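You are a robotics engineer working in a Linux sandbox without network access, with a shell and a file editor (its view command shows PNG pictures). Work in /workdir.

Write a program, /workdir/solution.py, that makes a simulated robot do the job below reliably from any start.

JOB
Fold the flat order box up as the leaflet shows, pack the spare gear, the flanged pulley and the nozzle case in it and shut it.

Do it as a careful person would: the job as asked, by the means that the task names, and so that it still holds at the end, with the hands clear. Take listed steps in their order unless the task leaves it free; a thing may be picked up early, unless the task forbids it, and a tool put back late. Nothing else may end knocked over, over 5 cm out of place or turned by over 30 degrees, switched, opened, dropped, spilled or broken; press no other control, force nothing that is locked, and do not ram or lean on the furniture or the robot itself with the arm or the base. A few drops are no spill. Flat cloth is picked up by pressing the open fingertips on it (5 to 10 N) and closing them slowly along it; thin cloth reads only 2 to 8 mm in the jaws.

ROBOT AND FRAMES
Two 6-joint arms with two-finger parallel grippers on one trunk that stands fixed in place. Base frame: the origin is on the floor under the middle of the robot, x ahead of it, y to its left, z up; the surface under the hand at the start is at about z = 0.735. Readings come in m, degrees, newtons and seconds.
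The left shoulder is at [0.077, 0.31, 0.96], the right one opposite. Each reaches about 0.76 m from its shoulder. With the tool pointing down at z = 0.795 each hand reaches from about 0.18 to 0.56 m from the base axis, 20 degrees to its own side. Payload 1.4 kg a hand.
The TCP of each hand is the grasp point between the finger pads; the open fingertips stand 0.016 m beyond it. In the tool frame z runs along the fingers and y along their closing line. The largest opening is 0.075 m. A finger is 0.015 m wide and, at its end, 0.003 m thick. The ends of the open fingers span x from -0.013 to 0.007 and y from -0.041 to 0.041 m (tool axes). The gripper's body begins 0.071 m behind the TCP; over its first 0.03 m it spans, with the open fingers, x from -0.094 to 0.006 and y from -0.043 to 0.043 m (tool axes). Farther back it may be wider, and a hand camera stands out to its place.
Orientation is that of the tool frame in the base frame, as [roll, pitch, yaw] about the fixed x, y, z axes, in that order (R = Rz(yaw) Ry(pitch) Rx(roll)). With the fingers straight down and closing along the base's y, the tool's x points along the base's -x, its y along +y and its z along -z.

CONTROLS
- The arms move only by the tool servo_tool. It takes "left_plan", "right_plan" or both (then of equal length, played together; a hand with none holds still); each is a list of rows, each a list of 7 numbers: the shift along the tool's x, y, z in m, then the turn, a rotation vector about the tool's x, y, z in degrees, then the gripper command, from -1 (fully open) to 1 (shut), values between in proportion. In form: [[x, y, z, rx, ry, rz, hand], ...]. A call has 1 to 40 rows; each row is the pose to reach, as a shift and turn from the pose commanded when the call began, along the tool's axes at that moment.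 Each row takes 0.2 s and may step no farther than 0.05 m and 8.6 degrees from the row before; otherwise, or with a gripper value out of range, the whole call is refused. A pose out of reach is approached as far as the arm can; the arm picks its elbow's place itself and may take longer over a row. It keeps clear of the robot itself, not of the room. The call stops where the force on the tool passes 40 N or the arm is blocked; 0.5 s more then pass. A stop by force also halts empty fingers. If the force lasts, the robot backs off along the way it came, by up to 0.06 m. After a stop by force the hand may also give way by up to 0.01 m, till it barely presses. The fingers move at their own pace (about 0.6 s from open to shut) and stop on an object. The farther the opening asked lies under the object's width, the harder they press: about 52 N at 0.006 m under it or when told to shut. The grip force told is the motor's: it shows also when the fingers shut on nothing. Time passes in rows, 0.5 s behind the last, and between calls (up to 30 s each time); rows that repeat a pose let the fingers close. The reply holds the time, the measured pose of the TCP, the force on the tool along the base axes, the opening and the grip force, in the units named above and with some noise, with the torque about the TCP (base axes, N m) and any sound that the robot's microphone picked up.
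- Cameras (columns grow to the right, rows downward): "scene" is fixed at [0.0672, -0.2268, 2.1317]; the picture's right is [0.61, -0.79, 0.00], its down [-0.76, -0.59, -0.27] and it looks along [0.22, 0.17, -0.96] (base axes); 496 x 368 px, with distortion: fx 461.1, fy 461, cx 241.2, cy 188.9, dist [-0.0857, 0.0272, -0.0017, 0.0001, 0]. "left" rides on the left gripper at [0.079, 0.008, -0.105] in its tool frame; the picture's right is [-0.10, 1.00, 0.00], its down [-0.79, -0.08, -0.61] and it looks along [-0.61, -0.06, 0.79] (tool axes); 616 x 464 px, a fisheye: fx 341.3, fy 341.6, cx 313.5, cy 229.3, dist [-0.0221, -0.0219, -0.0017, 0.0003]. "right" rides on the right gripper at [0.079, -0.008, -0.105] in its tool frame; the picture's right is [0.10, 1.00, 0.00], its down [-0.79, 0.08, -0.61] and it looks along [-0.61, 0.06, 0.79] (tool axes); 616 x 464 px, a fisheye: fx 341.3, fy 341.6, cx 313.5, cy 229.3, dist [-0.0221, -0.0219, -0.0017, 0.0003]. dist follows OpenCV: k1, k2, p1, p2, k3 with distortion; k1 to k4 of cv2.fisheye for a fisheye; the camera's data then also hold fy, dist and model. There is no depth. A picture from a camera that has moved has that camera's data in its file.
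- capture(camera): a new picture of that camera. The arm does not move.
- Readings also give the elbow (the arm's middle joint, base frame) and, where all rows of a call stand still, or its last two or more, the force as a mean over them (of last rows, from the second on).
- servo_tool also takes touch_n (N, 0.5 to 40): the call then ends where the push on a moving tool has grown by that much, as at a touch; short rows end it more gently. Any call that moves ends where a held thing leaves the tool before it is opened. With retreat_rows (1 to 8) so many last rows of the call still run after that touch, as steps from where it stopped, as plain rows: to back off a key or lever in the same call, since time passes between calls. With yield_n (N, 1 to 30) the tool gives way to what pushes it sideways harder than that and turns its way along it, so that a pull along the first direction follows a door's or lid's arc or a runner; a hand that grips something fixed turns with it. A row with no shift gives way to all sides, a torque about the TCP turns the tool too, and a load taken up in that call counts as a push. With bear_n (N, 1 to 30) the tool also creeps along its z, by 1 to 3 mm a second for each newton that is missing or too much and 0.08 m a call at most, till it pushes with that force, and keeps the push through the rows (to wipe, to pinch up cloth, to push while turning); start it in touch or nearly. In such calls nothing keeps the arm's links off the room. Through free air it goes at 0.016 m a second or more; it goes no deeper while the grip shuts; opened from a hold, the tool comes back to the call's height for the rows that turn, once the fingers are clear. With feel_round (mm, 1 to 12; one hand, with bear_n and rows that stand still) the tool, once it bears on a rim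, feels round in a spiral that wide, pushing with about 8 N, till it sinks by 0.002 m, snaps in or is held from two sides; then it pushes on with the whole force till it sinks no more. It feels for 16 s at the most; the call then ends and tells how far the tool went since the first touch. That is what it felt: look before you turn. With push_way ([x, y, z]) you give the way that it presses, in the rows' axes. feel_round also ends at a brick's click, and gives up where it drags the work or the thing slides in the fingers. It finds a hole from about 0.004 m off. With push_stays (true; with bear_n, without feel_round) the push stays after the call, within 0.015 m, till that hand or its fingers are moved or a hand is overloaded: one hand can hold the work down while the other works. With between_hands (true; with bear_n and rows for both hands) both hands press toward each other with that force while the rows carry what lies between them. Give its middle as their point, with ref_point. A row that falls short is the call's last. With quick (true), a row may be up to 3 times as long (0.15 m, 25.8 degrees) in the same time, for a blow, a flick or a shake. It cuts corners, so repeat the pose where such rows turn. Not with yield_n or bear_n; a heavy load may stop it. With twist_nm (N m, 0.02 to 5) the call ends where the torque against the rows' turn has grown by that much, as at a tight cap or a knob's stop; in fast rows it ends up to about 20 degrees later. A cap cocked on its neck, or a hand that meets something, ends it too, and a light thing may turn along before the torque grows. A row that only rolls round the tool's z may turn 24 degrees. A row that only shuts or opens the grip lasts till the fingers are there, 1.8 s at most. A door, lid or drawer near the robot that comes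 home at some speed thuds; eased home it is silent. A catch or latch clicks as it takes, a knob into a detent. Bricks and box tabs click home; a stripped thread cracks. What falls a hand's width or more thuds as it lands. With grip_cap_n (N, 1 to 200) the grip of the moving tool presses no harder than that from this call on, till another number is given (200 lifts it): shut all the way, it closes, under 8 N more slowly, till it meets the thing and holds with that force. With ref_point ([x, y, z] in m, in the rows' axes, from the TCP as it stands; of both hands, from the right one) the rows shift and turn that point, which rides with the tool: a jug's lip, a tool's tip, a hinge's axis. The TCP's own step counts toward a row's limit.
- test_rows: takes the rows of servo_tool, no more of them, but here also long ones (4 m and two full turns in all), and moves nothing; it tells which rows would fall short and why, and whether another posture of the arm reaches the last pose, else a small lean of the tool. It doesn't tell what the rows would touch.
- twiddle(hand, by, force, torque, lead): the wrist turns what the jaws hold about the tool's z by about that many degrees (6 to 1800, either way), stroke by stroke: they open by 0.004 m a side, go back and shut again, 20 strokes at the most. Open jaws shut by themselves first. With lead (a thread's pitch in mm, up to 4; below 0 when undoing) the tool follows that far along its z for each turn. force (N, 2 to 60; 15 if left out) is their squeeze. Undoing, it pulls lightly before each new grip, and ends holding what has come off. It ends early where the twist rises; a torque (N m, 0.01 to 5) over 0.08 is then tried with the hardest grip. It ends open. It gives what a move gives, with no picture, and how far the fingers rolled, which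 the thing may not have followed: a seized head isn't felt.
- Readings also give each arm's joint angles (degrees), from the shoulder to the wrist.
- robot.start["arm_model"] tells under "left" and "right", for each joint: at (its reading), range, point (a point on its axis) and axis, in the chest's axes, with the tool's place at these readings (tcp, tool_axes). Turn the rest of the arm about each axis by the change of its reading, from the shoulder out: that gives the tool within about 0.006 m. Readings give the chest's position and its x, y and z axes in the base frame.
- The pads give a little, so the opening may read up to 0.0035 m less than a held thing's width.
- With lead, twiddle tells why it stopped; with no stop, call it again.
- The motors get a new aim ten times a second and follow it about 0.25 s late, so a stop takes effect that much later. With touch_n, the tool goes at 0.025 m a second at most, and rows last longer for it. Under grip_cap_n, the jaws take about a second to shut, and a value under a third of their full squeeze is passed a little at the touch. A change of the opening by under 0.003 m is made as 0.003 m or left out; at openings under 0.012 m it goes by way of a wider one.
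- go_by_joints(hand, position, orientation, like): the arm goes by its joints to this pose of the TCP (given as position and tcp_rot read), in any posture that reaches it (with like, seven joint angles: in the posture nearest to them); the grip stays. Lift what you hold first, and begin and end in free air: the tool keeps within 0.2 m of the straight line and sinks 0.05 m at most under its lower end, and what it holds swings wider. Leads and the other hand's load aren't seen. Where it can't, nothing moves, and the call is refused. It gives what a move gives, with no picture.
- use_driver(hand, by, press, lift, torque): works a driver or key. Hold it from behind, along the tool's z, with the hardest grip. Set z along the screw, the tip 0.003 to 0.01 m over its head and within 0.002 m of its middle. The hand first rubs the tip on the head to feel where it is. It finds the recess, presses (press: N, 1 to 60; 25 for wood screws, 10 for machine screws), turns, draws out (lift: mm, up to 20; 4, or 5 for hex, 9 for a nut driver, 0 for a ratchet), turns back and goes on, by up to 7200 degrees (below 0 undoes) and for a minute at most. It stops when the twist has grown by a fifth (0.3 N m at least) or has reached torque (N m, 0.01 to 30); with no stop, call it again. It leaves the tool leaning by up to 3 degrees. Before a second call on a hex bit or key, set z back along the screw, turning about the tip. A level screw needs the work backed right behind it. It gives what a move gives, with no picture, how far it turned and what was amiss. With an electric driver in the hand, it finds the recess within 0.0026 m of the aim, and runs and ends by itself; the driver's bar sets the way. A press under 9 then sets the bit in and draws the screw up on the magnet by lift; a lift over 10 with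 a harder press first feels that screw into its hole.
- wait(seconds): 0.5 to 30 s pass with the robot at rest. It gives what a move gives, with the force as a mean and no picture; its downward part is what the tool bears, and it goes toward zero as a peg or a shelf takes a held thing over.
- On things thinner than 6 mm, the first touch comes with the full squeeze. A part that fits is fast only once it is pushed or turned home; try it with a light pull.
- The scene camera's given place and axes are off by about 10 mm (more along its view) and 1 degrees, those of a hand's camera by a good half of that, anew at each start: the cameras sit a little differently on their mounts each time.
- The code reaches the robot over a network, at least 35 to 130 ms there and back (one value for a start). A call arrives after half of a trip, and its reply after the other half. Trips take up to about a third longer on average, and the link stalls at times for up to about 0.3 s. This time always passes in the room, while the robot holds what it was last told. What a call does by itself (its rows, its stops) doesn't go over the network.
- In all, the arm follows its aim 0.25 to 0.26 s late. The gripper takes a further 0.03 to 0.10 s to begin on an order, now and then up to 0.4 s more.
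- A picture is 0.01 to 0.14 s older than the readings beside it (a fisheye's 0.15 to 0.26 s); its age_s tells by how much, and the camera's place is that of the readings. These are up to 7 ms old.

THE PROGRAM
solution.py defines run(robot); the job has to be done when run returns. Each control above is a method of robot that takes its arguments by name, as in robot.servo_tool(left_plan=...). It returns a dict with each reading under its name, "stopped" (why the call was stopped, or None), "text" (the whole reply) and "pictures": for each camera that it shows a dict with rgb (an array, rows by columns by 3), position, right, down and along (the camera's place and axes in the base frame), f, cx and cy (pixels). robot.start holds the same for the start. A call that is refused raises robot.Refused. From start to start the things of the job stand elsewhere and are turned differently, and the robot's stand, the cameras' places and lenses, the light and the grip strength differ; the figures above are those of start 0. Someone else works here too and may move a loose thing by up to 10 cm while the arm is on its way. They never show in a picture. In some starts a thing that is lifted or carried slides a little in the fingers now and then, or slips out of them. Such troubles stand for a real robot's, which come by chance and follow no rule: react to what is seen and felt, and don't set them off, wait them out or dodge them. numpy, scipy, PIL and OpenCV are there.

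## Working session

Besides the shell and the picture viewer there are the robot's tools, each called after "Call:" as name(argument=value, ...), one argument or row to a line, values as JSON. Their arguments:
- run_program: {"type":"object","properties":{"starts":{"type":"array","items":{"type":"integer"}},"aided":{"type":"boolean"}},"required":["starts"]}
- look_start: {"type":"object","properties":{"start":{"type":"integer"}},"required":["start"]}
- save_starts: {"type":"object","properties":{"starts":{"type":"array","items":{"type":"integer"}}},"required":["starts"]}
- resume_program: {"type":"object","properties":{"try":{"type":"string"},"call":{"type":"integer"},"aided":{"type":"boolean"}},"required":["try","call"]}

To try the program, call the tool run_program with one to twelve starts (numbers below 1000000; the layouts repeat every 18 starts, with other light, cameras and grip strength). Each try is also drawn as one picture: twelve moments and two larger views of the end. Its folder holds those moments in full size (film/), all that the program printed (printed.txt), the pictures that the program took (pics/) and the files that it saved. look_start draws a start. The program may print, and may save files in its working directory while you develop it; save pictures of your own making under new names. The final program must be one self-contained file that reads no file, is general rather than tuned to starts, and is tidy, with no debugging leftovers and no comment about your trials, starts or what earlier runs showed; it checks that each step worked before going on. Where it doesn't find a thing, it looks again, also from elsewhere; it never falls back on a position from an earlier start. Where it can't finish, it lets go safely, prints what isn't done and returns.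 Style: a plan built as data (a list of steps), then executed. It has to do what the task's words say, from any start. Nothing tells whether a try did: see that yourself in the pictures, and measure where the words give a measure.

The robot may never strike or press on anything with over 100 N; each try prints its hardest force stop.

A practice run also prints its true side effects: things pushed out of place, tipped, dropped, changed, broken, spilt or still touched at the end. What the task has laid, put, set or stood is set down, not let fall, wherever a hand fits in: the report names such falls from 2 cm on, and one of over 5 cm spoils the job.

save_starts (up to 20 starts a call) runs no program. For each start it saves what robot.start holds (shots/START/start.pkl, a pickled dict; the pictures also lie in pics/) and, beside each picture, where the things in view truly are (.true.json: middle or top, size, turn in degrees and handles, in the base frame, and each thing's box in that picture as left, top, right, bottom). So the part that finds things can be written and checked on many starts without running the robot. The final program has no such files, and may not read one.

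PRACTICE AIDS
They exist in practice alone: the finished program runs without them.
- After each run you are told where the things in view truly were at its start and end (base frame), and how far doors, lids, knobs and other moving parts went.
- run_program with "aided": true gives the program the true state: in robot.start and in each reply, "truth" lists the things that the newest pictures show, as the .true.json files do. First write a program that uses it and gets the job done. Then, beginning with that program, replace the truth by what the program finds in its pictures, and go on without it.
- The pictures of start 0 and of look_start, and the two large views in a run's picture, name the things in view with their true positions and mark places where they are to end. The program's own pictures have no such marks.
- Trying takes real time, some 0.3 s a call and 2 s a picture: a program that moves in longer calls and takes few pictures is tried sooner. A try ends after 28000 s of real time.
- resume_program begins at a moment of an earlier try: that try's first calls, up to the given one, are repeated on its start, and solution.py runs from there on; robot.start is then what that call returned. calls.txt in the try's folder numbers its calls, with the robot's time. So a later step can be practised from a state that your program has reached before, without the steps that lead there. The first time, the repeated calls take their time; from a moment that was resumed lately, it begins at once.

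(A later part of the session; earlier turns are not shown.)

```bash
cd /workdir && sed -n 330,620p src/4_steps.py
```

```text
    for way, along in zip(ways, axes):
        job.move(hand, way.but(tip=way.tip + bias))
        bias = np.clip(bias + 0.5 * (way.tip - hand.pose()[0]), -0.01, 0.01) * along


def roll_front(job):
    """Stand the front wall up and roll the inner wall over the ears with one finger, then squeeze the two together.

    An inner wall that is already bent far over gives the finger no hold: then the other finger stands the wall up.
    Ears that were dragged along hold the inner wall up: then it is let up a little, so that they spring back.
    """
    hand, out = job.left, 38
    pin_floor(job)
    if rise(job.box, 'top') > 60:
        job.expect({'front': (45, 10), 'top': (45, 5), 'inner': (35, 15), 'right front ear': (84, 4),
                    'left front ear': (84, 4)})
        job.glance(hand, 'inner', 'front')
    bent_over = rise(job.box, 'top') > 70

    def astride(front, tilt, gap, force, height=35):
        outer = [0, CARD / 2] + height * polar(180 - front) + CARD / 2 * polar(270 - front)
        return front_pose(job.box, outer + gap * polar(tilt), tilt, gap, 20, force)

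    def by_inner_wall(front, curl):
        for now, bent in (front - 3, curl - 8), (front + 11, curl + 10), (62, 70), (72, 82), (82, 90):
            point = strip_point(now, bent, out) - [1.25 * (1 + polar(now + bent)[1]), 0]
            levers = point - [0, CARD / 2] - 51 * polar(177 - now), point
            moments = 0.14 * np.clip((bent - curl) / 45, 0, 1), FRONT_MOMENT * max(0, now - front) / 55
            force = np.linalg.solve([[moment_of(lever, axis) for axis in np.eye(2)] for lever in levers], moments)
            yield front_pose(job.box, point, 0, 48, 20, force)

    def by_outer_wall(front, _):
        yield front_pose(job.box, (62 - 50 * polar(front)[0], 35 * polar(front)[1]), 0, 75, 20)
        for now, tilt, gap in (front, 0, 75), (70, 0, 75), (90, 0, 75), (90, 30, 75), (90, 30, 46), (90, 8, 46):
            yield astride(now, tilt, gap, (6 * (now - front) / (90 - front), 0))

    def rising():
        return list((by_outer_wall if bent_over else by_inner_wall)(job.box.angle['front'], rise(job.box, 'top')))

    def rolling(*stages):
        for slope, push, tilt in stages:
            point = [7, 49.5] + out * polar(-slope) + CARD / 2 * polar(90 - slope)
            yield front_pose(job.box, point, tilt, point[0] + CARD / 2, 20, (2, -push / (1 + bent_over)))

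    def squeeze(tilt, gap, push, cap):
        way = front_pose(job.box, (gap - CARD / 2, job.box.local(hand.pose()[0])[2]), tilt, gap, 20, (0, -push))
        job.move(hand, way.but(width=0, rows=6), grip_cap_n=cap)

    job.near(hand, rising()[0].up(0.04 + 0.03 * bent_over))
    first, *ways = *rising(), *rolling(*((5, 5, 0), (15, 8, 0), (30, 9, 0))[2 * bent_over:])
    job.move(hand, first.but(pace=0.015), settle=1)
    follow(job, hand, ways, [0] * len(ways) if bent_over else [1] * 3 + [Z] * len(ways))
    for _ in range(2):
        if job.box.local(hand.pose()[0])[2] > 39:
            job.move(hand, astride(90, 3, 41, (6, -4), 39), astride(90, 24, 43, (7, 0), 39), Way(rows=3))
            follow(job, hand, [astride(90, 8, 42, (6, -3), 39), *rolling((15, 6, 0), (30, 8, 0))], [0, Z, Z])
    follow(job, hand, rolling((45, 7, -2), (60, 5, -4)), [Z, Z])
    for tilt in -4, 2, 6:
        squeeze(tilt, 13, 2, 200)
        if hand.gap < 0.011:
            break
    squeeze(-3, 10, 16, 11)
    job.move(hand, Way(width=0.03, force=SLACK, rows=3), hand.way().up(0.08), grip_cap_n=200)
    job.expect({'front': (89, 8), 'top': (82, 5), 'inner': (95, 12), 'right side': (88, 3), 'left side': (88, 3),
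                'right front ear': (89, 4), 'left front ear': (89, 4)})
    job.glance(hand, 'front', 'inner')


def seat_tabs(job):
    """Press on the top of the front wall until its tabs click into the floor."""
    hand = job.left
    job.park(job.right)
    job.release(hand)

    def pose(*option):
        return touch_pose(job.box, (0, -72, 52), *option).but(width=0)

    option = job.choose(hand, product((0, 180), (0, 10, 20), (-90, 90)), lambda *o: [pose(*o)],
                        cost=lambda bearing, tilt, roll: 0.3 * tilt)
    job.near(hand, pose(*option).up(0.02))
    if job.box.angle['front'] < 80:
        return
    job.move(hand, pose(*option).up(0.008), settle=2)
    job.move(hand, pose(*option).but(pace=0.004), Way(force=-15 * Z, rows=5), Way(force=-25 * Z, rows=4), Way(rows=2))
    job.move(hand, Way(force=SLACK), pose(*option).up(0.04))
    job.locked = job.clicks >= 2
    if job.locked:
        job.expect({'front': (89.5, 0.5), 'top': (90, 0.5), 'inner': (89, 0.5)})
    else:
        job.expect(loosen={'front': 10, 'inner': 10})
        job.glance(hand, 'front', 'inner')


# ---------------------------------------------------------------- the lid

def lid_angles(box):
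    return np.array([box.angle[name] for name in ('back', 'lid', 'flap')])


def behind_lid(box, way):
    """A pose drawn back so far that the hand can come down to it behind the standing lid."""
    rear = box.local(box.corners())[:, 1].max() - box.local(way.tip)[1]
    return way.but(tip=way.tip + box.way(Y) * max(0.075, rear * MM + 0.03 + way.width / 2) + Z * 0.04)


def raise_lid(job):
    """Tip the tray to get the lid off the table, pinch the flap and set the creases of the back wall and the lid."""
    left, right, tip = job.left, job.right, 32
    path = ((92, 4, -6), (0, -1.5, 2)), ((23, 74, -14), (0, -1, -6)), ((45, 36, 0), SLACK)
    job.park(right)
    take_wall(job)
    box = job.box
    option = job.choose(right, product((0, 25, 50), (-45, -30, -15, 0), (1, -1)),
                        lambda *o: [tipped(box, flap_pose(box, (0, 0, 15), *o), tip).back(0.04)]
                        + [flap_pose(box, angles, *o) for angles, _ in path],
                        cost=lambda along, lean, flip: 0.1 * abs(lean))
    entry = tipped(box, flap_pose(box, (0, 0, 12), *option), tip - 2).but(width=0.07, pace=0.01)
    job.travel(right, entry.back(0.045), TABLE + 0.085)
    job.move(left, tipped(box, wall_pose(box), tip).but(spin=4), settle=1)
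    job.move(right, entry, Way(width=0, rows=4))
    parts = np.linspace(0, 1, 8)
    job.both([tipped(box, wall_pose(box, 5 * part ** 2), tip * (1 - part)) for part in parts],
             [tipped(box, flap_pose(box, (45 * part, 0, 12 * (1 - part)), *option), (tip - 2) * (1 - part))
              .but(spin=9, pace=0.04) for part in parts])
    now = (45, 0, 0)
    for angles, force in path:
        job.move(right, *[flap_pose(box, step, *option).but(force=push) for step, push in
                          zip(between(now, angles, 5), between(right.force[:3], box.way(force), 5))])
        now = angles
    job.move(right, Way(width=0.04, rows=3), right.way().up(0.05))
    job.expect({'back': (32, 8), 'lid': (35, 8), 'flap': (0, 5)})
    job.glance(right, 'back', 'lid')


def set_back(job):
    """Push the back wall upright from behind, so that it stays standing steeper."""
    hand = job.right
    take_wall(job)

    def pose(back, lid, tilt, press=0):
        box = job.box.bent({'back': back, 'lid': lid})
        return Way(box.at([0, 133, -1], 'lid'), attitude(box.yaw - 90, tilt, 90), 0,
                   box.way(np.r_[0, polar(back + 100)]) * press, pace=0.006)

    job.near(hand, behind_lid(job.box, pose(*lid_angles(job.box)[:2], 58)), within=0.02)
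    behind, (back, lid, _) = job.box.way(Y), lid_angles(job.box)
    ways = [pose(back + (92 - back) * part, lid + 8 * part, 58 - 8 * part, 5 * part) for part in np.linspace(0, 1, 6)]
    job.move(hand, Way(ways[0].tip + behind * 0.012), settle=1)
    job.both([Way(rows=4), Way(force=behind * 4 - 8 * Z, rows=8)], ways + [Way(rows=6)])
    job.both([Way(force=-8 * Z, rows=4)], [way.but(force=SLACK, pace=0.012) for way in ways[:1:-1]]
             + [behind_lid(job.box, ways[0]).but(pace=0.02)])
    job.expect({'back': (45, 8), 'lid': (lid + 3, 6), 'right back ear': (86, 2), 'left back ear': (86, 2)})
    job.glance(hand, 'back', 'lid')


def fold_wing(job, panel):
    """Pinch a wing of the standing lid from above, lean the lid back from the other arm, and roll the wing over."""
    hand = job.right
    take_wall(job)

    def pose(angle, lean, flip, slope=73):
        box = job.box.bent({'back': min(job.box.angle['back'], slope - job.box.angle['lid'])})
        axis = box.hinge(panel)[3]
        upward = np.sign(axis @ box.way(Y, 'lid'))
        way = pinch_pose(box, panel, angle, 34 * upward, 28, 0, flip)
        closing = way.rot[:, 1]
        return way.but(rot=frame(closing, turn(closing * flip, lean * upward) @ (-axis * upward)), spin=8)

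    def entry(*option):
        return pose(job.box.angle[panel], *option, slope=180).but(width=0.06, pace=0.01)

    option = job.choose(hand, product((0, 8, 15), (1, -1)),
                        lambda *o: [entry(*o).back(0.06), entry(*o)] + [pose(a, *o) for a in range(8, 159, 25)],
                        cost=lambda lean, flip: -0.2 * lean, enough=15)
    job.near(hand, entry(*option).back(0.045), within=0.02)
    job.move(hand, entry(*option), Way(width=0, rows=4))
    job.move(hand, *[pose(angle, *option) for angle in np.linspace(job.box.angle[panel], 158, 13)])
    job.move(hand, *[pose(angle, *option) for angle in np.linspace(158, 93, 6)], Way(width=0.015, rows=3),
             pose(93, *option).up(0.06))
    job.expect({panel: (78, 12)}, loosen={'back': 3, 'lid': 3})
    job.glance(hand, panel)


def nip_wing(job, panel):
    """Push a wing flat against the lid and nip the two together, so that it stays folded past square."""
    hand = job.right
    take_wall(job)

    def path():
        hinge, flat, normal, _ = job.box.hinge(panel)
        up = job.box.way(Y, 'lid')
        return [Way(hinge + (up * 35 + flat * (out + 5.5) + normal * (high - gap / 2)) * MM,
                    frame(np.cross(up, flat), -up), gap * MM, -push * flat, pace=0.006, rows=2)
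                for out, high, gap, push in ((20, 29, 46, 0), (4, 29, 46, 0.5), (-8, 28, 46, 1.7), (-22, 26, 44, 2.6),
                                             (-24, 24, 25, 2.6), (-24, 14, 15, 1.5), (-24, 3, 0, 0))]

    job.near(hand, path()[0].back(0.045), within=0.02)
    ways = path()
    job.move(hand, ways[0].but(pace=0.01), *ways[1:], Way(rows=6))
    job.move(hand, *[way.but(force=SLACK, pace=0.008) for way in ways[-2::-1]], Way(ways[0].tip + Z * 0.055))
    job.expect({panel: (93, 8)}, loosen={'back': 3, 'lid': 3})
    job.glance(hand, panel)


def fold_flap(job):
    """Pinch the flap and bend it over while the lid leans back."""
    hand, path = job.right, (((23, 19, 116), 2.5), ((35, 33, 54), 0))
    take_wall(job)

    def entry(*option):
        return flap_pose(job.box, lid_angles(job.box), *option).but(width=0.06, pace=0.01)

    option = job.choose(hand, product((-25, 0), (-55, -45, -30), (1, -1)),
                        lambda *o: [entry(*o).back(0.04), flap_pose(job.box, path[0][0], *o),
                                    flap_pose(job.box, path[1][0], *o).back(0.04)],
                        cost=lambda along, lean, flip: 0.1 * abs(lean) + 0.05 * abs(along), enough=15)
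    job.near(hand, entry(*option).but(tip=entry(*option).tip + job.box.way(Y, 'flap') * 0.04), within=0.02)
    box, now = job.box, lid_angles(job.box)
    job.move(hand, entry(*option), Way(width=0, rows=4))
    for angles, pull in path:
        job.move(hand, *[flap_pose(box, step, *option).but(force=force) for step, force in zip(
            between(now, angles, 7), between(hand.force[:3], box.way(np.r_[0, polar(42)]) * pull, 7))])
        now = angles
    job.move(hand, Way(width=0.05, rows=4), hand.way().back(0.05), hand.way().back(0.06).up(0.04))
    job.expect({'flap': (54, 10), 'back': (31, 5), 'lid': (34, 6)})
    job.glance(hand, 'lid', 'flap')


def shut_lid(job):
    """The right hand lowers the lid and braces the back wall while the left tucks the flap in."""
    left, right, span = job.left, job.right, 0.07

    def lid_pose(back, lid, press=0, brace=0):
        box = job.box.bent({'back': back, 'lid': lid})
        tilt = np.interp(back + lid, (100, 150, 160, 180), (50, 43, 38, 33))
        across, pointing = box.way(turn(X, -tilt) @ Y), box.way(turn(X, -tilt) @ -Z)
        return Way(box.at([0, 179.5, 0], 'lid') + across * (span / 2 + 0.001), frame(-across, pointing), span,
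                   box.way(Z, 'lid') * press - box.way(Y) * brace, pace=0.006)

    def nudge_pose(y, z, push=0):
        return Way(job.box.at([0, y, z]), attitude(job.box.yaw + 90, 55), 0.04, job.box.way(Y) * push)

    def tuck_pose(angles, out, push=0, clear=0):
        _, y, z = job.box.local(job.box.bent(angles).at([0, 266.3 + out, 0], 'flap'))
        aside, under = (1.5, 13) if out > 39 else (4, 5.5)
        return nudge_pose(y - aside - clear, max(57, z - under), push).but(pace=0.005, rows=2)

    job.release(left)
    job.near(left, nudge_pose(-105, 45), height=TABLE + 0.085)
    job.move(left, nudge_pose(-95, 32), nudge_pose(-81, 32).but(pace=0.005))
    job.near(right, behind_lid(job.box, lid_pose(*lid_angles(job.box)[:2])), height=TABLE + 0.15, within=0.02)
    behind, (back, lid, flap) = job.box.way(Y), lid_angles(job.box)
    job.move(right, Way(lid_pose(back, lid).tip + behind * 0.015), settle=1)
    job.move(right, *[lid_pose(back + (89 - back) * part, lid + (59 - lid) * part ** 2, 2.7 * part)
                      for part in np.linspace(0, 1, 5)])
    job.move(left, nudge_pose(-125, 40), nudge_pose(-140, 80))
    job.expect({'back': (87, 3), 'lid': (66, 6), 'right back ear': (89, 1), 'left back ear': (89, 1)}, shift=4)
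    job.look(left)
    job.move(left, tuck_pose({}, 39.2, clear=12).but(pace=0.015), settle=1)
    for angle, push in (flap + 10, 1.5), (90, 3), (115, 3.5), (135, 5), (105, 1), (65, 0):
        job.both([tuck_pose({'flap': angle}, 39.2, push)], [lid_pose(89, 59, 3 + push / 2, push).but(rows=2)])
    job.move(left, tuck_pose({'flap': 65}, 39.2, clear=15), tuck_pose({'flap': 68}, 24, clear=25).but(pace=0.015))
    job.expect({'flap': (72, 8)}, loosen={'back': 2, 'lid': 4})
    job.look(left)
    job.move(left, tuck_pose({}, 24, clear=8), settle=1)
    for angle, push in (90, 2), (110, 3.5):
        job.both([tuck_pose({'flap': angle}, 24, push)], [lid_pose(89, 60, 3, push).but(rows=2)])
    for lid, angle, press in (70, 110, 4), (76, 106, 5), (79, 104, 5.5):
        job.both([tuck_pose({'back': 89, 'lid': lid, 'flap': angle}, 23, 3)], [lid_pose(89, lid, press, 3).but(rows=3)])
    job.both([nudge_pose(-90, 62).but(pace=0.008)], [lid_pose(89, 80, 5).but(rows=3)])
    job.move(right, lid_pose(89, 83, 5).but(pace=0.003), Way(rows=2))
    job.both([nudge_pose(-130, 100)], [Way(force=SLACK), right.way().back(0.07)])
    job.expect({'back': (87, 5), 'lid': (91, 8), 'flap': (88, 5)})
    job.glance(left, 'back', 'lid')


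def press_lid(job):
    """Press the lid's front edge down until it lies level with the walls."""
    hand = job.left
    job.park(job.right)

    def pose():
        return touch_pose(job.box, (0, -52, 51), 90, 20).but(width=0.05)

    job.near(hand, pose().up(0.045))
    job.move(hand, pose().up(0.025), settle=1)
    job.move(hand, pose().but(force=-2.5 * Z, pace=0.004), Way(rows=2))
    job.move(hand, pose().up(0.05).but(force=SLACK))
    job.expect({'back': (88, 3), 'lid': (92, 5), 'flap': (88, 3)})
    job.glance(hand, 'lid', 'back')
```

```bash
cd /workdir && cat src/5_plan.py; cat src/z_dev.py
```

```text
# ---------------------------------------------------------------- packing

def grasp_pose(foot, across, tilt):
    """Fingers round a part that stands on a point, closing along the heading across."""
    rot = attitude(across - 90, tilt)
    return Way(foot + Z * 0.009 + rot[:, 2] * (0.007 - sole(rot)) / -rot[2, 2], rot)


def pack(job, name, spot):
    """Pick a part up with the left hand and set it down on a spot of the box's floor."""
    hand, part, height = job.left, PARTS[name], TABLE + 0.085
    job.park(job.right)
    job.release(hand)
    seen, oblong = job.find(name), part.length > 1.2 * part.width

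    def goal(turned, tilt):
        return grasp_pose(job.box.at([*spot, CARD]), job.box.yaw + turned, tilt)

    def check_hold():
        if hand.gap < 0.012:
            raise Trouble('the %s is not in the fingers' % name)

    grips = seen.yaw + np.array([0, 180]) if oblong else heading(seen.foot - hand.arm.points[0]) + np.array([70, 90, 110])
    grip, tilt, turned = job.choose(
        hand, product(grips, range(0, 35, 5), (0, 180) if oblong else (160, 180, 200)),
        lambda grip, tilt, turned: [way.up(lift) for lift in (0, 0.08)
                                    for way in (grasp_pose(seen.foot, grip, tilt), goal(turned, tilt))],
        cost=lambda grip, tilt, turned: 0.1 * tilt + bool(turned % 180), enough=12)
    job.travel(hand, grasp_pose(seen.foot, grip, tilt).back(0.04).but(width=OPEN), height, settle=1)
    first, seen = seen, job.spot(hand, name)
    if seen is None or np.linalg.norm(seen.foot - first.foot) > 0.03:
        raise Trouble('the %s has moved' % name)
    grip += oblong * wrap(2 * (seen.yaw - grip)) / 2
    job.move(hand, grasp_pose(seen.foot, grip, tilt).back(0.025), settle=1)
    job.move(hand, grasp_pose(seen.foot, grip, tilt).but(pace=0.008), Way(width=0, rows=4))
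    check_hold()
    job.holds[hand] = 'part'
    job.travel(hand, goal(turned, tilt).back(0.075), height)
    check_hold()
    job.look(hand)
    job.move(hand, goal(turned, tilt).back(0.025), settle=2)
    job.move(hand, goal(turned, tilt).but(pace=0.006), Way(force=-3 * Z, rows=2))
    job.move(hand, Way(width=min(OPEN, hand.gap + 0.014), force=SLACK, rows=3))
    del job.holds[hand]
    job.move(hand, hand.way().back(0.03), hand.way().back(0.03).up(0.05).but(width=OPEN))
    job.expect()
    job.spot(hand, name)


# ---------------------------------------------------------------- the robot at work

VANTAGES = (0, 10, 0), (0, 15, 70), (0, 15, -70), (50, 25, -50), (-50, 25, 50), (0, 30, 0)
TABLE_SPOTS = np.array([(x, y, TABLE) for x in (0.42, 0.54) for y in (-0.36, -0.18, 0, 0.18, 0.36)])


class Job(Rig):
    """The arms, what they hold and what is known."""

    def __init__(self, robot):
        super().__init__(robot)
        self.belief, self.holds, self.parts, self.locked = Belief(), {}, {}, False
        self.belief.reset(PLACE, [*self.right.tip[:2] / MM + [100, 0], 180], [100, 100, 100])
        self.earlier, self.pictures, self.gauged = self.belief.mean, dict(robot.start['pictures']), set()

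    @property
    def box(self):
        return Box(self.belief.mean[BOX])

    def expect(self, angles=(), place=None, shift=2.5, loosen=()):
        """Note what a step should have brought about: {crease: (angle, spread)}, and the box's new place."""
        for name, (angle, spread) in dict(angles).items():
            self.belief.reset([ANGLE[name]], angle, spread)
        for name, spread in dict(loosen).items():
            self.belief.loosen(ANGLE[name], spread)
        if place is not None:
            self.belief.mean[BOX][:3] += self.box.offset(place)
        self.belief.loosen(BOX.start + np.arange(3), shift * np.array([1, 1, 0.5]))

    def choose(self, hand, options, poses, cost=lambda *option: 0, enough=20):
        """The option whose poses leave the arm the most room."""
        others = self.other(hand).arm.hull(self.other(hand).q)
        rooms = {option: min(enough, *(hand.arm.ease(way.tip, way.rot, others) for way in poses(*option)))
                 for option in options}
        return max(rooms, key=lambda option: rooms[option] + 3 * min(0, rooms[option] - 8) - cost(*option))

    def near(self, hand, way, height=None, within=0.012):
        """Go to a pose near the work and look from there; follow the box if it lies a little elsewhere."""
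        self.holds.pop(hand, None)
        for _ in range(3):
            before = self.box
            self.travel(hand, way, height or before.top() + 0.035)
            self.look(hand)
            spin = self.box.rot @ before.rot.T
            old, way = way, way.but(tip=self.box.origin + spin @ (way.tip - before.origin), rot=spin @ way.rot)
            if np.linalg.norm(way.tip - old.tip) < within:
                return
            if np.linalg.norm(self.box.origin - before.origin) > 0.03:
                break
        raise Trouble('the box has moved')

    def adopt(self, belief):
        self.belief = belief
        for hand in self.hands.values():
            hand.learn(belief.mean[ARM[hand.name]].copy())

    def capture(self, hand):
        """A new picture. The joints' play is unknown again, and the bent creases may have crept."""
        self.pictures[hand.name] = self.robot.capture(camera=hand.name)['pictures'][hand.name]
        self.belief.reset(np.arange(BOX.stop)[ARM[hand.name]][PLAY], 0, ERROR_SPREAD[PLAY])
        for index in ANGLE.values():
            self.belief.loosen(index, 1 if abs(self.belief.mean[index]) > 8 else 0.1)
        return self.view(hand)

    def view(self, hand):
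        return View(self.pictures[hand.name], hand, self.other(hand))

    def look(self, hand):
        """Bring what is known up to date with a picture."""
        fit = best_fit(self.capture(hand), self.belief, self.earlier)
        if fit.lines > 20:
            if fit.share < 0.7:
                raise Trouble('the box does not look as expected')
            self.adopt(fit.belief)

    def aimed(self, hand, point, rot, distance):
        """A pose that points at a point from a distance, or from farther off if the hand needs that to clear the box."""
        lowest = ((HAND[:, :3] @ rot.T)[:, 2] - HAND[:, 3]).min()
        rise = max(self.box.top(), Box(self.earlier[BOX]).top()) + 0.02 - lowest - point[2]
        return Way(point - rot[:, 2] * max(distance, rise / max(0.3, -rot[2, 2])), rot)

    def glance(self, hand, *creases):
        """Look from a pose near by that shows the angles of some creases well."""
        view, middle = self.view(hand), self.box.middle(creases[0])
        rots = [turn(axis, lean) @ hand.rot for axis in (X, Y) for lean in (-40, -20, 20, 40)] + [hand.rot]
        ways = [self.aimed(hand, middle + [*shift, 0], rot, 0.07) for rot in rots if rot[2, 2] < -0.6
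                for shift in product((-0.05, 0, 0.05), repeat=2)]
        ways = [way for way in ways if hand.arm.ease(way.tip, way.rot, view.balls + [0, 0, 0, 0.025]) > 10]
        costs = [doubt_left(view, self.belief, way, creases)
                 + 0.002 * np.abs(hand.arm.posture(way.tip, way.rot) - hand.q).max() for way in ways]
        with suppress(Trouble):
            if ways:
                self.travel(hand, ways[np.argmin(costs)], self.box.top() + 0.03)
        self.look(hand)

    def tour(self, hand, points, vantages, distance):
        """Take a hand to one pose after another from which its camera takes in points on the table."""
        self.park(self.other(hand))
        self.holds.pop(hand, None)
        for point, (aside, tilt, roll) in product(points, vantages):
            way = self.aimed(hand, point, attitude(heading(point - hand.arm.points[0]) + aside, tilt, roll), distance)
            if hand.arm.ease(way.tip, way.rot, self.view(hand).balls) > 8:
                self.travel(hand, way.but(width=OPEN), way.tip[2])
                yield self.capture(hand)

    def survey(self, hand, swing):
        """Find the box from high above, wherever it lies."""
        spots = sorted(TABLE_SPOTS, key=lambda spot: np.linalg.norm(spot - self.box.origin))
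        for view in self.tour(hand, [self.near_side(hand)] + spots[:4], VANTAGES[::5], 0.19):
            self.gauge(hand, view)
            found = search_box(view, self.belief, swing).belief.mean[PLACE]
            fit = best_fit(view, self.belief.but(PLACE, found, [20, 20, 6]), self.earlier)
            if self.belief.spread(PLACE).max() < 30:
                fit = max(fit, best_fit(view, self.belief, self.earlier), key=lambda new: new.score + 8 * (new is not fit))
            if fit.share > 0.78 and fit.lines > 50:
                return self.adopt(fit.belief)
        raise Trouble('the box is not to be seen')

    def near_side(self, hand):
        """The middle of the box's floor, or the point toward it where a hand still looks down with ease."""
        foot = np.r_[hand.arm.points[0][:2], TABLE]
        return foot + unit(self.box.origin - foot) * min(0.46, np.linalg.norm(self.box.origin - foot))

    def gauge(self, hand, view):
        """Measure where a hand's fingertips lie for its camera, if that is still to be done."""
        belief = None if hand.name in self.gauged else see_fingertips(view, self.belief, hand.gap)
        if belief:
            self.gauged.add(hand.name)
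            self.adopt(belief)

    def spot(self, hand, name):
        """Look for a part from where the hand is."""
        self.look(hand)
        self.parts[name] = see_part(self.view(hand), PARTS[name])
        return self.parts[name]

    def find(self, name):
        """Look for a part until it shows, beginning over the box or where the part was seen last."""
        last = self.parts.get(name) or see_part(self.view(self.left), PARTS[name])
        first = self.box.origin + Y * 0.22 if last is None else last.foot
        spots = sorted(TABLE_SPOTS, key=lambda spot: np.linalg.norm(spot - first))
        for view in self.tour(self.left, [first, self.box.origin] + spots, VANTAGES[::5], 0.14):
            self.parts[name] = see_part(view, PARTS[name])
            if self.parts[name]:
                return self.parts[name]
        raise Trouble('the %s is not to be seen' % name)

    def release(self, hand):
        """Take a hand off what it holds."""
        held = self.holds.pop(hand, 'park')
        if held in ('wall', 'side'):
            self.move(hand, Way(width=0.036, force=SLACK, rows=4), hand.way().back(0.06))
        elif held != 'park':
            self.move(hand, Way(force=SLACK), hand.way().up(0.05))
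        if held == 'side':
            angle = self.box.angle['right side']
            self.expect({'right side': (angle if angle > 82 else 0.3 * angle + 21, 10)}, shift=4)
            self.look(hand)
        elif held != 'park':
            self.expect()

    def park(self, hand):
        if self.holds.get(hand) != 'park':
            self.release(hand)
            self.travel(hand, PARKS[hand.name], TABLE + 0.1 if hand is self.left else self.box.top() + 0.035)
            self.holds[hand] = 'park'

    def let_go(self):
        """Whatever has happened, set down what is carried, open the fingers and draw both hands back."""
        for hand in self.hands.values():
            held = self.holds.pop(hand, None)
            if held == 'part' and hand.gap > 0.012:
                with suppress(Trouble):
                    self.move(hand, hand.way().up(TABLE + 0.008 - hand.tip[2]).but(pace=0.006), touch_n=6)
            with suppress(Trouble):
                self.move(hand, Way(width=min(OPEN, hand.gap + 0.02), force=SLACK, rows=4))
            with suppress(Trouble):
                if hand.tip[2] < self.box.top() + 0.02:
                    self.move(hand, hand.way().back(0.04))
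            with suppress(Trouble):
                self.move(hand, hand.above(hand.way(), self.box.top() + 0.04), grip_cap_n=200)
            with suppress(Trouble):
                self.rebase(hand)

    def recover(self, creases):
        """Let go and find out afresh how the box lies."""
        self.let_go()
        changed = [name for name, index in ANGLE.items() if abs(self.belief.mean - self.earlier)[index] > 5]
        self.expect(loosen={name: 10 for name in (*creases, *changed)})
        self.survey(self.right, 45)
        self.park(self.right)

    def bring(self, place):
        """See to it that the box lies at a place."""
        for _ in range(4):
            if place is None or np.all(np.abs(self.box.offset(place)) < [12, 12, 6]):
                return
            if self.box.angle['front'] > 80:
                carry_tray(self, place)
            elif self.box.angle['right side'] > 25:
                carry_blank(self, place)
            else:
                slide_blank(self, place)
        raise Trouble('the box does not come to its place')


def find_box(job):
    """Find the flat box, and let each arm learn its errors by looking at it in several postures."""
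    for hand in job.right, job.left:
        job.survey(hand, 180 if hand is job.right else 12)
        for view in job.tour(hand, [job.near_side(hand)], VANTAGES[1:5], 0.11):
            job.gauge(hand, view)
            fit = best_fit(view, job.belief, job.earlier)
            if fit.share > 0.78:
                job.adopt(fit.belief)


# ---------------------------------------------------------------- the plan

@dataclass
class Step:
    """What to do and where the box has to lie for it; the step is repeated until a measure is as large as wanted.

    When the tries are used up, the least measure still lets the work go on.
    """
    name: str
    place: tuple
    action: object
    args: tuple
    measure: object
    wanted: float = 1
    least: float = 1
    tries: int = 3


class Bend:
    """The summed angles of some creases, as a measure."""

    def __init__(self, *creases):
        self.creases = creases

    def __call__(self, job):
        return sum(job.box.angle[name] for name in self.creases)


def packed(name):
    return lambda job: bool(job.parts.get(name)) and np.all(np.abs(job.box.local(job.parts[name].foot)[:2]) < [72, 58])


NEAR, ASKEW, SQUARE, WINGS, FACING = (462, -180), (440, -185, 140), (400, -156, 195), (450, -120, 133), (395, -100, 174)
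MOST_MISHAPS = 7
HOLD_LEFT, HOLD_RIGHT = ((-60, -160, CARD), 50, 45), ((68, -160, CARD), 75, 48, 45)

PLAN = [
    Step('find the box', None, find_box, (), lambda job: len(job.gauged), 2, 2),
    Step('start the right side', NEAR, prise, ('right side',), Bend('right side'), 29, 25, 9),
    Step('start the left side', ASKEW, prise, ('left side',), Bend('left side'), 29, 20, 9),
    Step('fold the left side up', SQUARE, fold_side, ('left side',), Bend('left side'), 84, 78),
    Step('fold the right side up', SQUARE, fold_side, ('right side',), Bend('right side'), 84, 78),
    Step('fold the right front ear in', SQUARE, fold_ear, ('right front ear', 0, -1, 158, HOLD_LEFT),
         Bend('right front ear'), 77, 65),
    Step('fold the right back ear in', SQUARE, fold_ear, ('right back ear', 0, 1, 160, HOLD_LEFT),
         Bend('right back ear'), 81, 70),
    Step('fold the left back ear in', SQUARE, fold_ear, ('left back ear', -5, 1, 156, HOLD_LEFT),
         Bend('left back ear'), 81, 70),
    Step('fold the left front ear in', SQUARE, fold_ear, ('left front ear', -7, -1, 152, HOLD_RIGHT),
         Bend('left front ear'), 75, 65),
    Step('start the inner wall', SQUARE, prise, ('top',), Bend('top', 'inner'), 9, 6, 9),
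    Step('curl the inner wall up', SQUARE, curl_front, (), Bend('top', 'inner'), 48, 38),
    Step('lift the front wall', SQUARE, lift_front, (), Bend('front'), 27, 18),
    Step('roll the front wall over the ears', SQUARE, roll_front, (), Bend('front'), 83, 80, 4),
    Step('press the tabs home', SQUARE, seat_tabs, (), lambda job: job.locked),
    Step('raise the back wall and the lid', SQUARE, raise_lid, (), Bend('back', 'lid'), 50, 45),
    Step('stand the back wall up', FACING, set_back, (), Bend('back', 'lid'), 72, 60, 2),
    Step('fold the right wing in', WINGS, fold_wing, ('right wing',), Bend('right wing'), 62, 55),
    Step('set the right wing', WINGS, nip_wing, ('right wing',), Bend('right wing'), 88, 80),
    Step('fold the left wing in', WINGS, fold_wing, ('left wing',), Bend('left wing'), 62, 55),
    Step('set the left wing', WINGS, nip_wing, ('left wing',), Bend('left wing'), 88, 80),
    Step('fold the flap', FACING, fold_flap, (), Bend('flap'), 44, 30),
    Step('pack the spare gear', FACING, pack, ('spare gear', (42, 27)), packed('spare gear'), tries=5),
    Step('pack the flanged pulley', FACING, pack, ('flanged pulley', (-42, 27)), packed('flanged pulley'), tries=5),
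    Step('pack the nozzle case', FACING, pack, ('nozzle case', (0, -24)), packed('nozzle case'), tries=5),
    Step('stand the back wall up again', FACING, set_back, (), Bend('back'), 41, 30, 2),
    Step('shut the lid', FACING, shut_lid, (), Bend('back', 'lid'), 166, 166, 4),
    Step('press the lid home', None, press_lid, (), Bend('back', 'lid'), 180, 173),
]


def perform(job, step, *before):
    """Try a step until it has worked.

    After a mishap, first find out afresh how things lie. If the step before has come undone, do that again.
    """
    job.earlier, tries, mishaps, setbacks, lost = job.belief.mean.copy(), 0, 0, 0, False
    while mishaps < MOST_MISHAPS and (lost or step.measure(job) < step.wanted and tries < step.tries):
        try:
            if lost:
                job.recover(getattr(step.measure, 'creases', ()))
            elif before and before[0].measure(job) < before[0].least and setbacks < 2:
                setbacks += 1
                perform(job, *before)
            else:
                job.bring(step.place)
                step.action(job, *step.args)
                tries += 1
            lost = False
        except Trouble:
            mishaps, lost = mishaps + 1, True
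    return not lost and step.measure(job) >= step.least


def work(job, plan):
    """Do the steps in their order, and take the hands clear; returns the steps that are not done."""
    undone = [plan[k] for k in dropwhile(lambda k: perform(job, *plan[k::-1]), range(len(plan)))]
    if undone:
        job.let_go()
    for hand in job.left, job.right:
        with suppress(Trouble):
            job.park(hand)
    return undone


def run(robot):
    undone = work(Job(robot), PLAN)
    print('Not done: %s.' % '; '.join(step.name for step in undone) if undone else 'The box is packed and shut.')


# ================================================================ development harness
import pickle,time,traceback
np.set_printoptions(precision=1,suppress=True,linewidth=200)
NAMES={'front':'front wall','top':'wall top','inner':'inner wall','back':'back wall','flap':'lid flap','right wing':'right lid wing','left wing':'left lid wing'}
AB=dict(zip(CREASES,'f t i b l fl rs rfe rbe rw ls lfe lbe lw'.split()))
def truth_state(T):
    n=lambda k:'flat order box '+NAMES.get(k,k); b=T['flat order box']
    return np.r_[np.array(b['centre'][:2])*1e3,b['yaw']%360,[T[n(k)]['now'] if n(k) in T else 0 for k in CREASES]]
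def fresh_truth(T,seen):
    t=truth_state(T); ok=np.r_[['flat order box' in seen]*3,['flat order box '+NAMES.get(k,k) in seen for k in CREASES]]
    P=[(k,m,np.array(T['flat order box '+NAMES.get(k,k)]['centre'])) for k,m in(('lid',(0,195.4,1.5)),('flap',(0,285.9,1.5)),('right wing',(106.3,195.3,1.5)),('left wing',(-106.3,195.3,1.5))) if 'flat order box '+NAMES.get(k,k) in seen]
    if P and max(p[2][2] for p in P)>0.75:
        from scipy.optimize import least_squares
        t0=t.copy(); t0[6]=t[6] if ok[6] else min(t[6],33) if t[7]<60 else 88
        def res(x):
            u=t.copy(); u[6:8]=x; b=Box(u); return np.r_[np.concatenate([(b.at(m,k)-c)*1e3 for k,m,c in P]),(x-t0[6:8])*np.where(ok[6:8],0.5,0.1)]
        t[6:8]=least_squares(res,t0[6:8]).x; ok[6]=ok[7]=True
    return t,ok
I=lambda v:','.join('%d'%round(x) for x in v)
OPT=dict(dry=False,resume=None,verbose=False,stop=None)
class Count:
    def __init__(s,r): s.r=r; s.n=0; s.start=r.start; s.Refused=r.Refused
    def __getattr__(s,k):
        def f(**a):
            s.n+=1; r=getattr(s.r,k)(**a)
            if k=='capture' and JOB: JOB[0].note(r); JOB[0].shot=s.n; JOB[0].cap+=1
            return r
        return f
Base=Job; LAST=[]
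Trouble.__init__=lambda s,m: LAST.append(m)
class Dev(Base):
    def __init__(s,robot):
        s.T={}; s.seen=[]; s.looks=[]; s.index=0; s.shown=None; s.shot=0; s.cap=0
        if not OPT['resume']: Base.__init__(s,robot); s.note(robot.start); return
        d,H,bel,holds,robot.n=pickle.loads(OPT['resume']); s.locked=d['index']>13; s.__dict__.update(d); s.robot=robot; s.reply=robot.start; s.hands={}; s.looks=[]; s.parts={k:v and Sighting(*v) for k,v in s._parts.items()}
        for h in HANDS:
            x=s.hands[h]=Hand.__new__(Hand); x.__dict__.update(H[h][0]); x.arm=Arm.__new__(Arm); x.arm.__dict__.update(H[h][1])
        s.left,s.right=s.hands['left'],s.hands['right']; s.belief=Belief(); s.belief.__dict__.update(bel); s.holds={s.hands[h]:v for h,v in holds.items()}
        s.cap=2; s.call('wait',seconds=0.5)
        s.pictures={h:robot.capture(camera=h)['pictures'][h] for h in HANDS}; s.gauged=set(s.gauged)
    def mark(s,name):
        d={k:v for k,v in s.__dict__.items() if k not in('robot','hands','left','right','belief','holds','reply','looks','last','pictures','parts')}; d['parts']={}; d['_parts']={k:v and (v.foot,v.yaw) for k,v in s.parts.items()}
        H={h:({k:v for k,v in x.__dict__.items() if k!='arm'},x.arm.__dict__) for h,x in s.hands.items()}
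        pickle.dump((d,H,s.belief.__dict__,{h.name:v for h,v in s.holds.items()},s.robot.n),open('ck_%s.pkl'%name,'wb'))
    def note(s,r):
        t=r.get('truth')
        if t:
            if isinstance(t,dict): t=t.get('things',t)
            s.seen=[x['name'] for x in t]
            for x in t: s.T[x['name']]=x
    def call(s,control,**k):
        Base.call(s,control,**k); r=s.reply; s.note(r)
        odd=[l for l in r['text'].split('\n') if not l.startswith(('left_','right_','chest','time','left joints','right joints','stops so far'))]
        if odd: say('   !!',' | '.join(odd)[:200])
        for h in s.hands.values():
            if h.name+' hand out' in r['text']:
                tcp,rot,pts,_=h.arm.chain(h.q); say('   at q',I(h.q),'tip',I((tcp+rot@TIP)*1e3),'cam',I((tcp+rot@(TIP+BULK[0,:3]))*1e3),'wrist',I((tcp+rot@(TIP+WRIST))*1e3),I(pts[3]*1e3),'other',I(s.other(h).q))
    def changes(s):
        if 'flat order box' not in s.T: return ''
        t=truth_state(s.T); old=s.shown if s.shown is not None else t*0; out=''
        if np.abs(t-old)[:3].max()>1.5: out+='@%s '%I(t[:3]); old[:3]=t[:3]
        for i,k in enumerate(CREASES):
            if abs(t[3+i]-old[3+i])>1.5: out+='%s=%.0f '%(AB[k],t[3+i]); old[3+i]=t[3+i]
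        s.shown=old; tl=s.T['flat order box']['tilt']
        return out+('t%d'%tl if tl>1 else '')
    def send(s,plans,**kw):
        try: Base.send(s,plans,**kw)
        finally:
            if OPT['verbose']:
                for h in plans:
                    t=h.pose()[0]; b=s.box; say('    ',h.name[0],I(b.local(t)),'e',I(b.rot.T@(h.tip-t)*1e3),'F',I(b.rot.T@h.push()),'R',I(s.reply[h.name+'_ft_force']),'w%.0f'%(h.gap*1e3),s.changes())
    def choose(s,hand,options,poses,*a,**k):
        o=Base.choose(s,hand,options,poses,*a,**k); x=s.other(hand); room=min(hand.arm.ease(w.tip,w.rot,x.arm.hull(x.q)) for w in poses(*o))
        (OPT['dry'] or OPT['verbose'] or room<3) and say('   #',hand.name,'%.0f'%room,I(o)); return o
    def recover(s,creases):
        say('  RECOVER',LAST[-1:],s.changes())
        if OPT.get('halt'): raise RuntimeError('halt')
        Base.recover(s,creases)
JOB=[]
_best,_part,_search=best_fit,see_part,search_box
def best_fit(view,belief,earlier):
    fit=_best(view,belief,earlier); s=JOB[0]; hand='left' if view.arm is s.left.arm else 'right'
    s.looks.append(dict(hand=hand,step=s.index,q={h:x.q for h,x in s.hands.items()},force={h:x.force for h,x in s.hands.items()},gap={h:x.gap for h,x in s.hands.items()},mean=belief.mean.copy(),cov=np.float32(belief.cov),earlier=earlier,after=fit.belief.mean.copy(),T=dict(s.T),seen=s.seen,n=s.shot,cap=s.cap))
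    m=fit.belief.mean[BOX]; sp=fit.belief.spread(BOX); out=' '.join('%s~%.0f'%(AB[k],m[3+i])+('(%.0f)'%sp[3+i] if sp[3+i]>2.5 else '') for i,k in enumerate(CREASES) if belief.spread(ANGLE[k])>3.5 or abs(m[3+i]-belief.mean[ANGLE[k]])>3)
    if 'flat order box' in s.T:
        t,ok=fresh_truth(s.T,s.seen); d=m-t; d[2]=wrap(d[2]); out+=' | '+s.changes()+' | E '+I(d[:3])+' '+' '.join('%s%+.0f'%(AB[k],d[3+i]) for i,k in enumerate(CREASES) if ok[3+i] and abs(d[3+i])>3)
    else: out+=' @'+I(m[:3])
    OPT['dry'] or say('  %s%d n%d .%d'%(hand[0],s.shot,fit.lines,fit.share*100),out); return fit
def see_part(view,part):
    r=_part(view,part); s=JOB[0]; name=[k for k in PARTS if PARTS[k] is part][0]; t=s.T.get(name)
    OPT['dry'] or say('  part',name[-6:],r and I(np.r_[r.foot*1e3,r.yaw%180]),t and I(np.r_[np.array(t['centre'][:2])*1e3,t['foot_top_z'][0]*1e3,t['yaw']%180,t['tilt']])); return r
LOG=open('log.txt','w')
def say(*a): print(*a,file=LOG,flush=True)
plain=perform
def perform(job,step,*before):
    if [x is step for x in PLAN].index(True)<job.first: return True
    job.first=0
    job.index=[x is step for x in PLAN].index(True); job.mark('%02d'%job.index); say('%02d %s (call %d, %ds)'%(job.index,step.name,job.robot.n,job.reply['time']),job.changes())
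    if job.index==OPT['stop']: raise RuntimeError('stop')
    return plain(job,step,*before)
def run(robot):
    JOB.clear(); job=Dev(Count(robot)); job.first=job.index; JOB.append(job)
    try:
        say('LEFT',[s.name for s in work(job,PLAN)][:1],job.changes())
    except Exception as e:
        say('TROUBLE',LAST[-1] if isinstance(e,Trouble) else str(e) if isinstance(e,RuntimeError) else ' '.join(l.strip() for l in traceback.format_exc().split('\n') if l.strip(' ~^'))[-420:],job.changes()); OPT['dry'] or robot.capture(camera='scene')
    pickle.dump(job.looks,open('looks.pkl','wb'))
```

```bash
cd /workdir && cat /tmp/r1.py; cat b.py; python3 lg.py 103 39 14:16 | cut -c1-220; ls tries 2>/dev/null | tail; ls
```

```text
import pickle,sys,os
T={}; exec(open('/workdir/dev/tools.py').read(),T)
os.chdir('/tmp/dry'); exec(open('/workdir/solution.py').read())
class R: start=pickle.load(open('/workdir/shots/3/start.pkl','rb'))
j=Base(R); h=j.right
for ang in (dict(back=32,lid=33,flap=0),dict(back=32,lid=33,flap=54)):
    j.belief.mean[BOX]=np.r_[FACING,[dict(front=90,top=90,inner=89,right_side=90,left_side=90,**ang).get(k.replace(' ','_'),0) for k in CREASES]]
    h.q=h.arm.posture(PARKS['right'].tip,PARKS['right'].rot); h.rest(); b=j.box
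    w=behind_lid(b,Way(b.at([0,133,-1],'lid'),attitude(b.yaw-90,58,90),0)); print(ang,'top',b.top(),I(b.local(b.corners())[:,1:].max(0)))
    for q,wd,_ in copy(h).route([w],b.top()+0.035):
        t,r=h.arm.true_pose(q); print(I(b.local(t)),I(q),{k:round(v) for k,v in T['clear'](b,t,r,0.001,25).items()},'%.0f'%h.arm.ease(t,r))
# b.py [key=value ...] [resume=RUN:START:STEP] : build solution.py for development; "final" builds the plain program
import sys,glob,pickle
src=''.join(open(f).read() for f in sorted(glob.glob('/workdir/src/[0-9]_*.py')))
if sys.argv[1:]!=['final']:
    src+=open('/workdir/src/z_dev.py').read(); o={}
    for a in sys.argv[1:]:
        k,v=a.split('=',1)
        if k=='resume':
            r,s,m=v.split(':'); f=glob.glob('/workdir/runs/%03d_start%s/ck_%s.pkl'%(int(r),s or '*',m))[0]; o[k]=open(f,'rb').read(); print(f.split('/')[-2],'call',pickle.loads(o[k])[-1])
        elif k=='extra': src+=open(v).read()
        else: o[k]=eval(v)
    src+='OPT.update(%r)\n'%o
open('/workdir/solution.py','w').write(src)
14 raise the back wall and the lid (call 294, 693s) t=90 i=90
l296 n138 .89 rfe~89(3) lfe~89(4) | E -6,-4,0
r308 n156 .93 b~32 l~35 fl~2 lfe~89(4) | @408,-148,196 t=91 b=31 l=36 rs=89 ls=90 | E -7,-9,-1 b-3 l+6
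15 stand the back wall up (call 308, 723s)
r311 n49 .43 lfe~89(5) | @399,-100,175 l=17 | E -2,0,0 b+18 l+23
RECOVER ['the box does not look as expected']
r322 n140 .95 b~17 l~22 rfe~89(6) lfe~89(6) | @397,-89,175 b=15 l=24 | E -7,-6,-1 rs+3
r322 n139 .96 b~17 l~22 rfe~89(6) lfe~89(6) | E -6,-7,-1 rs+3
14 raise the back wall and the lid (call 323, 767s)
l325 n148 .92 rfe~90(6) lfe~89(6) | E -7,-6,-1
r338 n174 .91 b~21 l~34 fl~-2 rfe~90(6) lfe~89(6) | @409,-147,196 b=23 l=33 | E -5,-6,-1 b-6 l+7
r341 n46 .91 rfe~90(6) lfe~89(6) | @402,-103,175 | E -7,-8,0 b-7 l+10
r347 n129 .91 b~41 l~39 rfe~90(6) lfe~89(6) | @402,-101,175 b=88 l=37 rbe=85 | E -4,-5,-1 b-4 l+6
16 fold the right wing in (call 347, 825s)
r351 n80 .94 rfe~90(6) lfe~89(6) | @456,-116,134 b=41 | E -6,-6,0
r356 n101 .91 b~37 l~34 rfe~90(6) rw~78 lfe~89(6) | l=35 fl=-4 rw=79 | E -5,-8,-1 l+4
b.py
dev
dry.py
exp
lg.py
m0.png
m1.png
m2.png
pics
runs
shots
solution.py
src
start0
```

```bash
cd /workdir && python3 b.py verbose=1 >/dev/null; python3 /tmp/r1.py; cat dev/tools.py | head -60; ls runs | tail -5; ls runs/103_start39 runs/103_start39/film
```

```text
{'back': 32, 'lid': 33, 'flap': 0} top 0.9253439067442164 195,190
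89,351,225 -33,5,100,75,91,-3 {} 13
79,336,216 -32,9,98,76,85,-6 {} 12
69,321,207 -32,13,97,77,79,-10 {} 11
59,306,199 -31,17,95,78,73,-14 {} 10
50,292,192 -31,21,94,79,68,-18 {} 9
40,277,186 -30,25,92,80,62,-22 {} 8
31,263,180 -30,29,91,81,56,-25 {} 7
21,250,175 -29,33,89,82,50,-29 {} 6
11,237,170 -29,37,88,83,44,-33 {} 5
0,225,165 -28,40,86,84,39,-37 {} 4
0,225,147 -28,42,88,80,39,-37 {} 8
0,225,129 -28,44,89,77,39,-37 {} 11
0,225,110 -28,46,90,74,39,-37 {} 14
0,225,92 -28,49,91,72,39,-37 {} 16
0,225,74 -28,51,91,69,39,-37 {} 19
{'back': 32, 'lid': 33, 'flap': 54} top 0.9254628758352246 178,190
89,351,225 -33,5,100,75,91,-3 {} 13
77,332,216 -32,9,98,76,84,-6 {} 12
66,313,209 -31,13,97,77,77,-10 {} 11
55,294,202 -30,17,95,78,71,-14 {} 10
45,276,197 -29,21,94,79,64,-18 {} 9
34,258,193 -28,25,92,80,57,-22 {} 8
23,240,190 -27,29,91,82,51,-26 {} 6
12,224,188 -27,33,89,83,44,-30 {} 5
0,208,185 -26,37,87,84,37,-34 {} 4
0,208,167 -26,38,89,80,37,-34 {} 8
0,208,148 -26,40,91,77,38,-34 {('f+1', 'lid'): 23, ('f-1', 'lid'): 22, ('f+1', 'flap'): 25, ('f-1', 'flap'): 23} 11
0,208,130 -26,42,92,74,38,-34 {} 14
0,208,111 -26,44,93,71,38,-34 {} 17
0,208,92 -26,47,94,68,38,-34 {} 20
0,208,74 -26,49,94,65,38,-34 {} 23
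# offline design helpers
exec(open('/workdir/dev/env.py').read())
from scipy.spatial import ConvexHull
S3=start(3); ARMS={h:Arm(S3,h) for h in HANDS}
for h in HANDS: ARMS[h].errors=np.array(CAL[h])*0+ERROR_MEAN
def parts(w):
    out={}
    for s in (1,-1):
        out['f%+d'%s]=np.array([(x,s*(w*500+y),-t) for t,x0,x1,th in ((0,-7,5,2.5),(28,-28,7,7),(63,-54,9,20),(79,-60,10,23)) for x in (x0,x1) for y in (0,th)])*MM
    out['body']=np.array([(x,y,-t) for x in (-94,10) for y in (-45,45) for t in (80,120)])*MM
    out['cam']=np.array([(x,y,-t) for x,t in ((10,125),(10,145),(66,108),(96,130),(84,150)) for y in (-24,24)])*MM
    out['wrist']=np.array([(-44+34*np.cos(a),34*np.sin(a),-t) for a in np.arange(8)*np.pi/4 for t in (120,215)])*MM
    return out
_H={}
def hulls(w):
    k=round(w,3)
    if k not in _H: _H[k]={n:(p,ConvexHull(p)) for n,p in parts(k).items()}
    return _H[k]
def panel_pts(name,step=5):
    o=np.array(PANELS[name][3],float); P=[]
    for a,b in zip(o,np.roll(o,-1,0)): P+=list(a+(b-a)*np.linspace(0,1,int(np.linalg.norm(b-a)/2.5)+2)[:,None])
    P+=[(x,y) for x in np.arange(o[:,0].min(),o[:,0].max(),step) for y in np.arange(o[:,1].min(),o[:,1].max(),step) if cv2.pointPolygonTest(o.astype(np.float32),(x,y),False)>0]
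    P=np.array(P); return np.r_[np.c_[P,np.zeros(len(P))],np.c_[P,np.full(len(P),3.)]]
PP={n:panel_pts(n) for n in PANELS}
def clear(b,tip,rot,w,lim=12):
    """mm clearances under lim: {(part,panel):d}"""
    out={}
    for n,(p,h) in hulls(w).items():
        W=p@rot.T+tip; m=W[:,0]>0.27
        if m.any() and (W[m,2].min()-TABLE)/MM<lim: out[n,'table']=(W[m,2].min()-TABLE)/MM
    if b is not None:
      for name in PANELS:
        L=(b.at(PP[name],name)-tip)@rot
        for n,(p,h) in hulls(w).items():
            m=((L>p.min(0)-lim*MM)&(L<p.max(0)+lim*MM)).all(1)
            if m.any():
                d=(L[m]@h.equations[:,:3].T+h.equations[:,3]).max(1).min()/MM
                if d<lim: out[n,name]=d
    return out
def low(tip,rot,w):
    P=parts(w); W=np.concatenate([P['body'],P['cam'],P['wrist'],P['f+1'][8:],P['f-1'][8:]])@rot.T+tip; m=W[:,0]>0.27
    return (W[m,2].min()-TABLE)/MM if m.any() else 99
def ik(h,tip,rot,q=None):
    A=ARMS[h]; W=tip+rot@[-0.044,0,-0.182]-A.points[0]; az=heading(W); Rz=turn(Z,-az); z=Rz@rot[:,2]
    pitch=np.degrees(np.arctan2(z[0],-z[2])); sg=1 if h=='right' else -1; q5=90+np.degrees(np.arcsin(z[1]))*SG5*sg
    r=np.hypot(*W[:2]); p4=np.array([r-0.074*np.sin(np.radians(pitch))-0.02,W[2]-0.041+0.074*np.cos(np.radians(pitch))]); d=np.linalg.norm(p4)
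    if d>L1+L2-0.003 or d<0.08: return None
    a1=np.degrees(np.arctan2(p4[1],p4[0])+np.arccos((L1**2+d*d-L2**2)/(2*L1*d))); el=180-np.degrees(np.arccos((L1**2+L2**2-d*d)/(2*L1*L2)))
    q=np.array([sg*az+O[0],-a1+O[1],el+O[2],(a1-el)-pitch+O[3],q5,0.]); R=A.chain(q)[1].T@rot; q[5]=np.degrees(np.arctan2(R[1,0],R[0,0]))*np.sign(A.axes[5]@A.rot[:,2]); return q
_A=ARMS['right']; _p=_A.points; L1=np.linalg.norm(_p[2]-_p[1]); L2=np.linalg.norm(_p[3]-_p[2]); O=np.zeros(4); SG5=1
_t=_A.tcp+_A.rot@TIP; O=(_A.home-ik('right',_t,_A.rot))[:4]
_q=_A.home+[0,0,0,0,20,0]; _c=_A.chain(_q); SG5=1 if abs(ik('right',_c[0]+_c[1]@TIP,_c[1])[4]-_q[4])<2 else -1
def margin(h,tip,rot):
    q=ik(h,tip,rot)
    if q is None: return -99
    A=ARMS[h]; m=min((q-A.low).min(),(A.high-q).min(),q[2]-30)
    W=tip+rot@[-0.044,0,-0.182]
    return min(m,(W[0]-0.2)/MM/3) if W[2]<0.95 else m
def spheres(h,q,w):
    tcp,rot,p,ax=ARMS[h].chain(q); tip=tcp+rot@TIP; W=tip+rot@[-0.044,0,-0.182]; S=[]
103_start36
103_start37
103_start38
103_start39
104_start39
runs/103_start39:
calls.txt
ck_00.pkl
ck_01.pkl
ck_02.pkl
ck_03.pkl
ck_04.pkl
ck_05.pkl
ck_06.pkl
ck_07.pkl
ck_08.pkl
ck_09.pkl
ck_10.pkl
ck_11.pkl
ck_12.pkl
ck_13.pkl
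ck_14.pkl
ck_15.pkl
ck_16.pkl
ck_17.pkl
ck_18.pkl
ck_19.pkl
ck_20.pkl
ck_21.pkl
ck_22.pkl
ck_23.pkl
ck_24.pkl
ck_25.pkl
ck_26.pkl
film
film.png
log.txt
looks.pkl
pics
printed.txt
solution.py

runs/103_start39/film:
00_0s.png
01_48s.png
02_100s.png
03_136s.png
04_197s.png
05_275s.png
06_381s.png
07_538s.png
08_739s.png
09_866s.png
10_1018s.png
11_1145s.png
```

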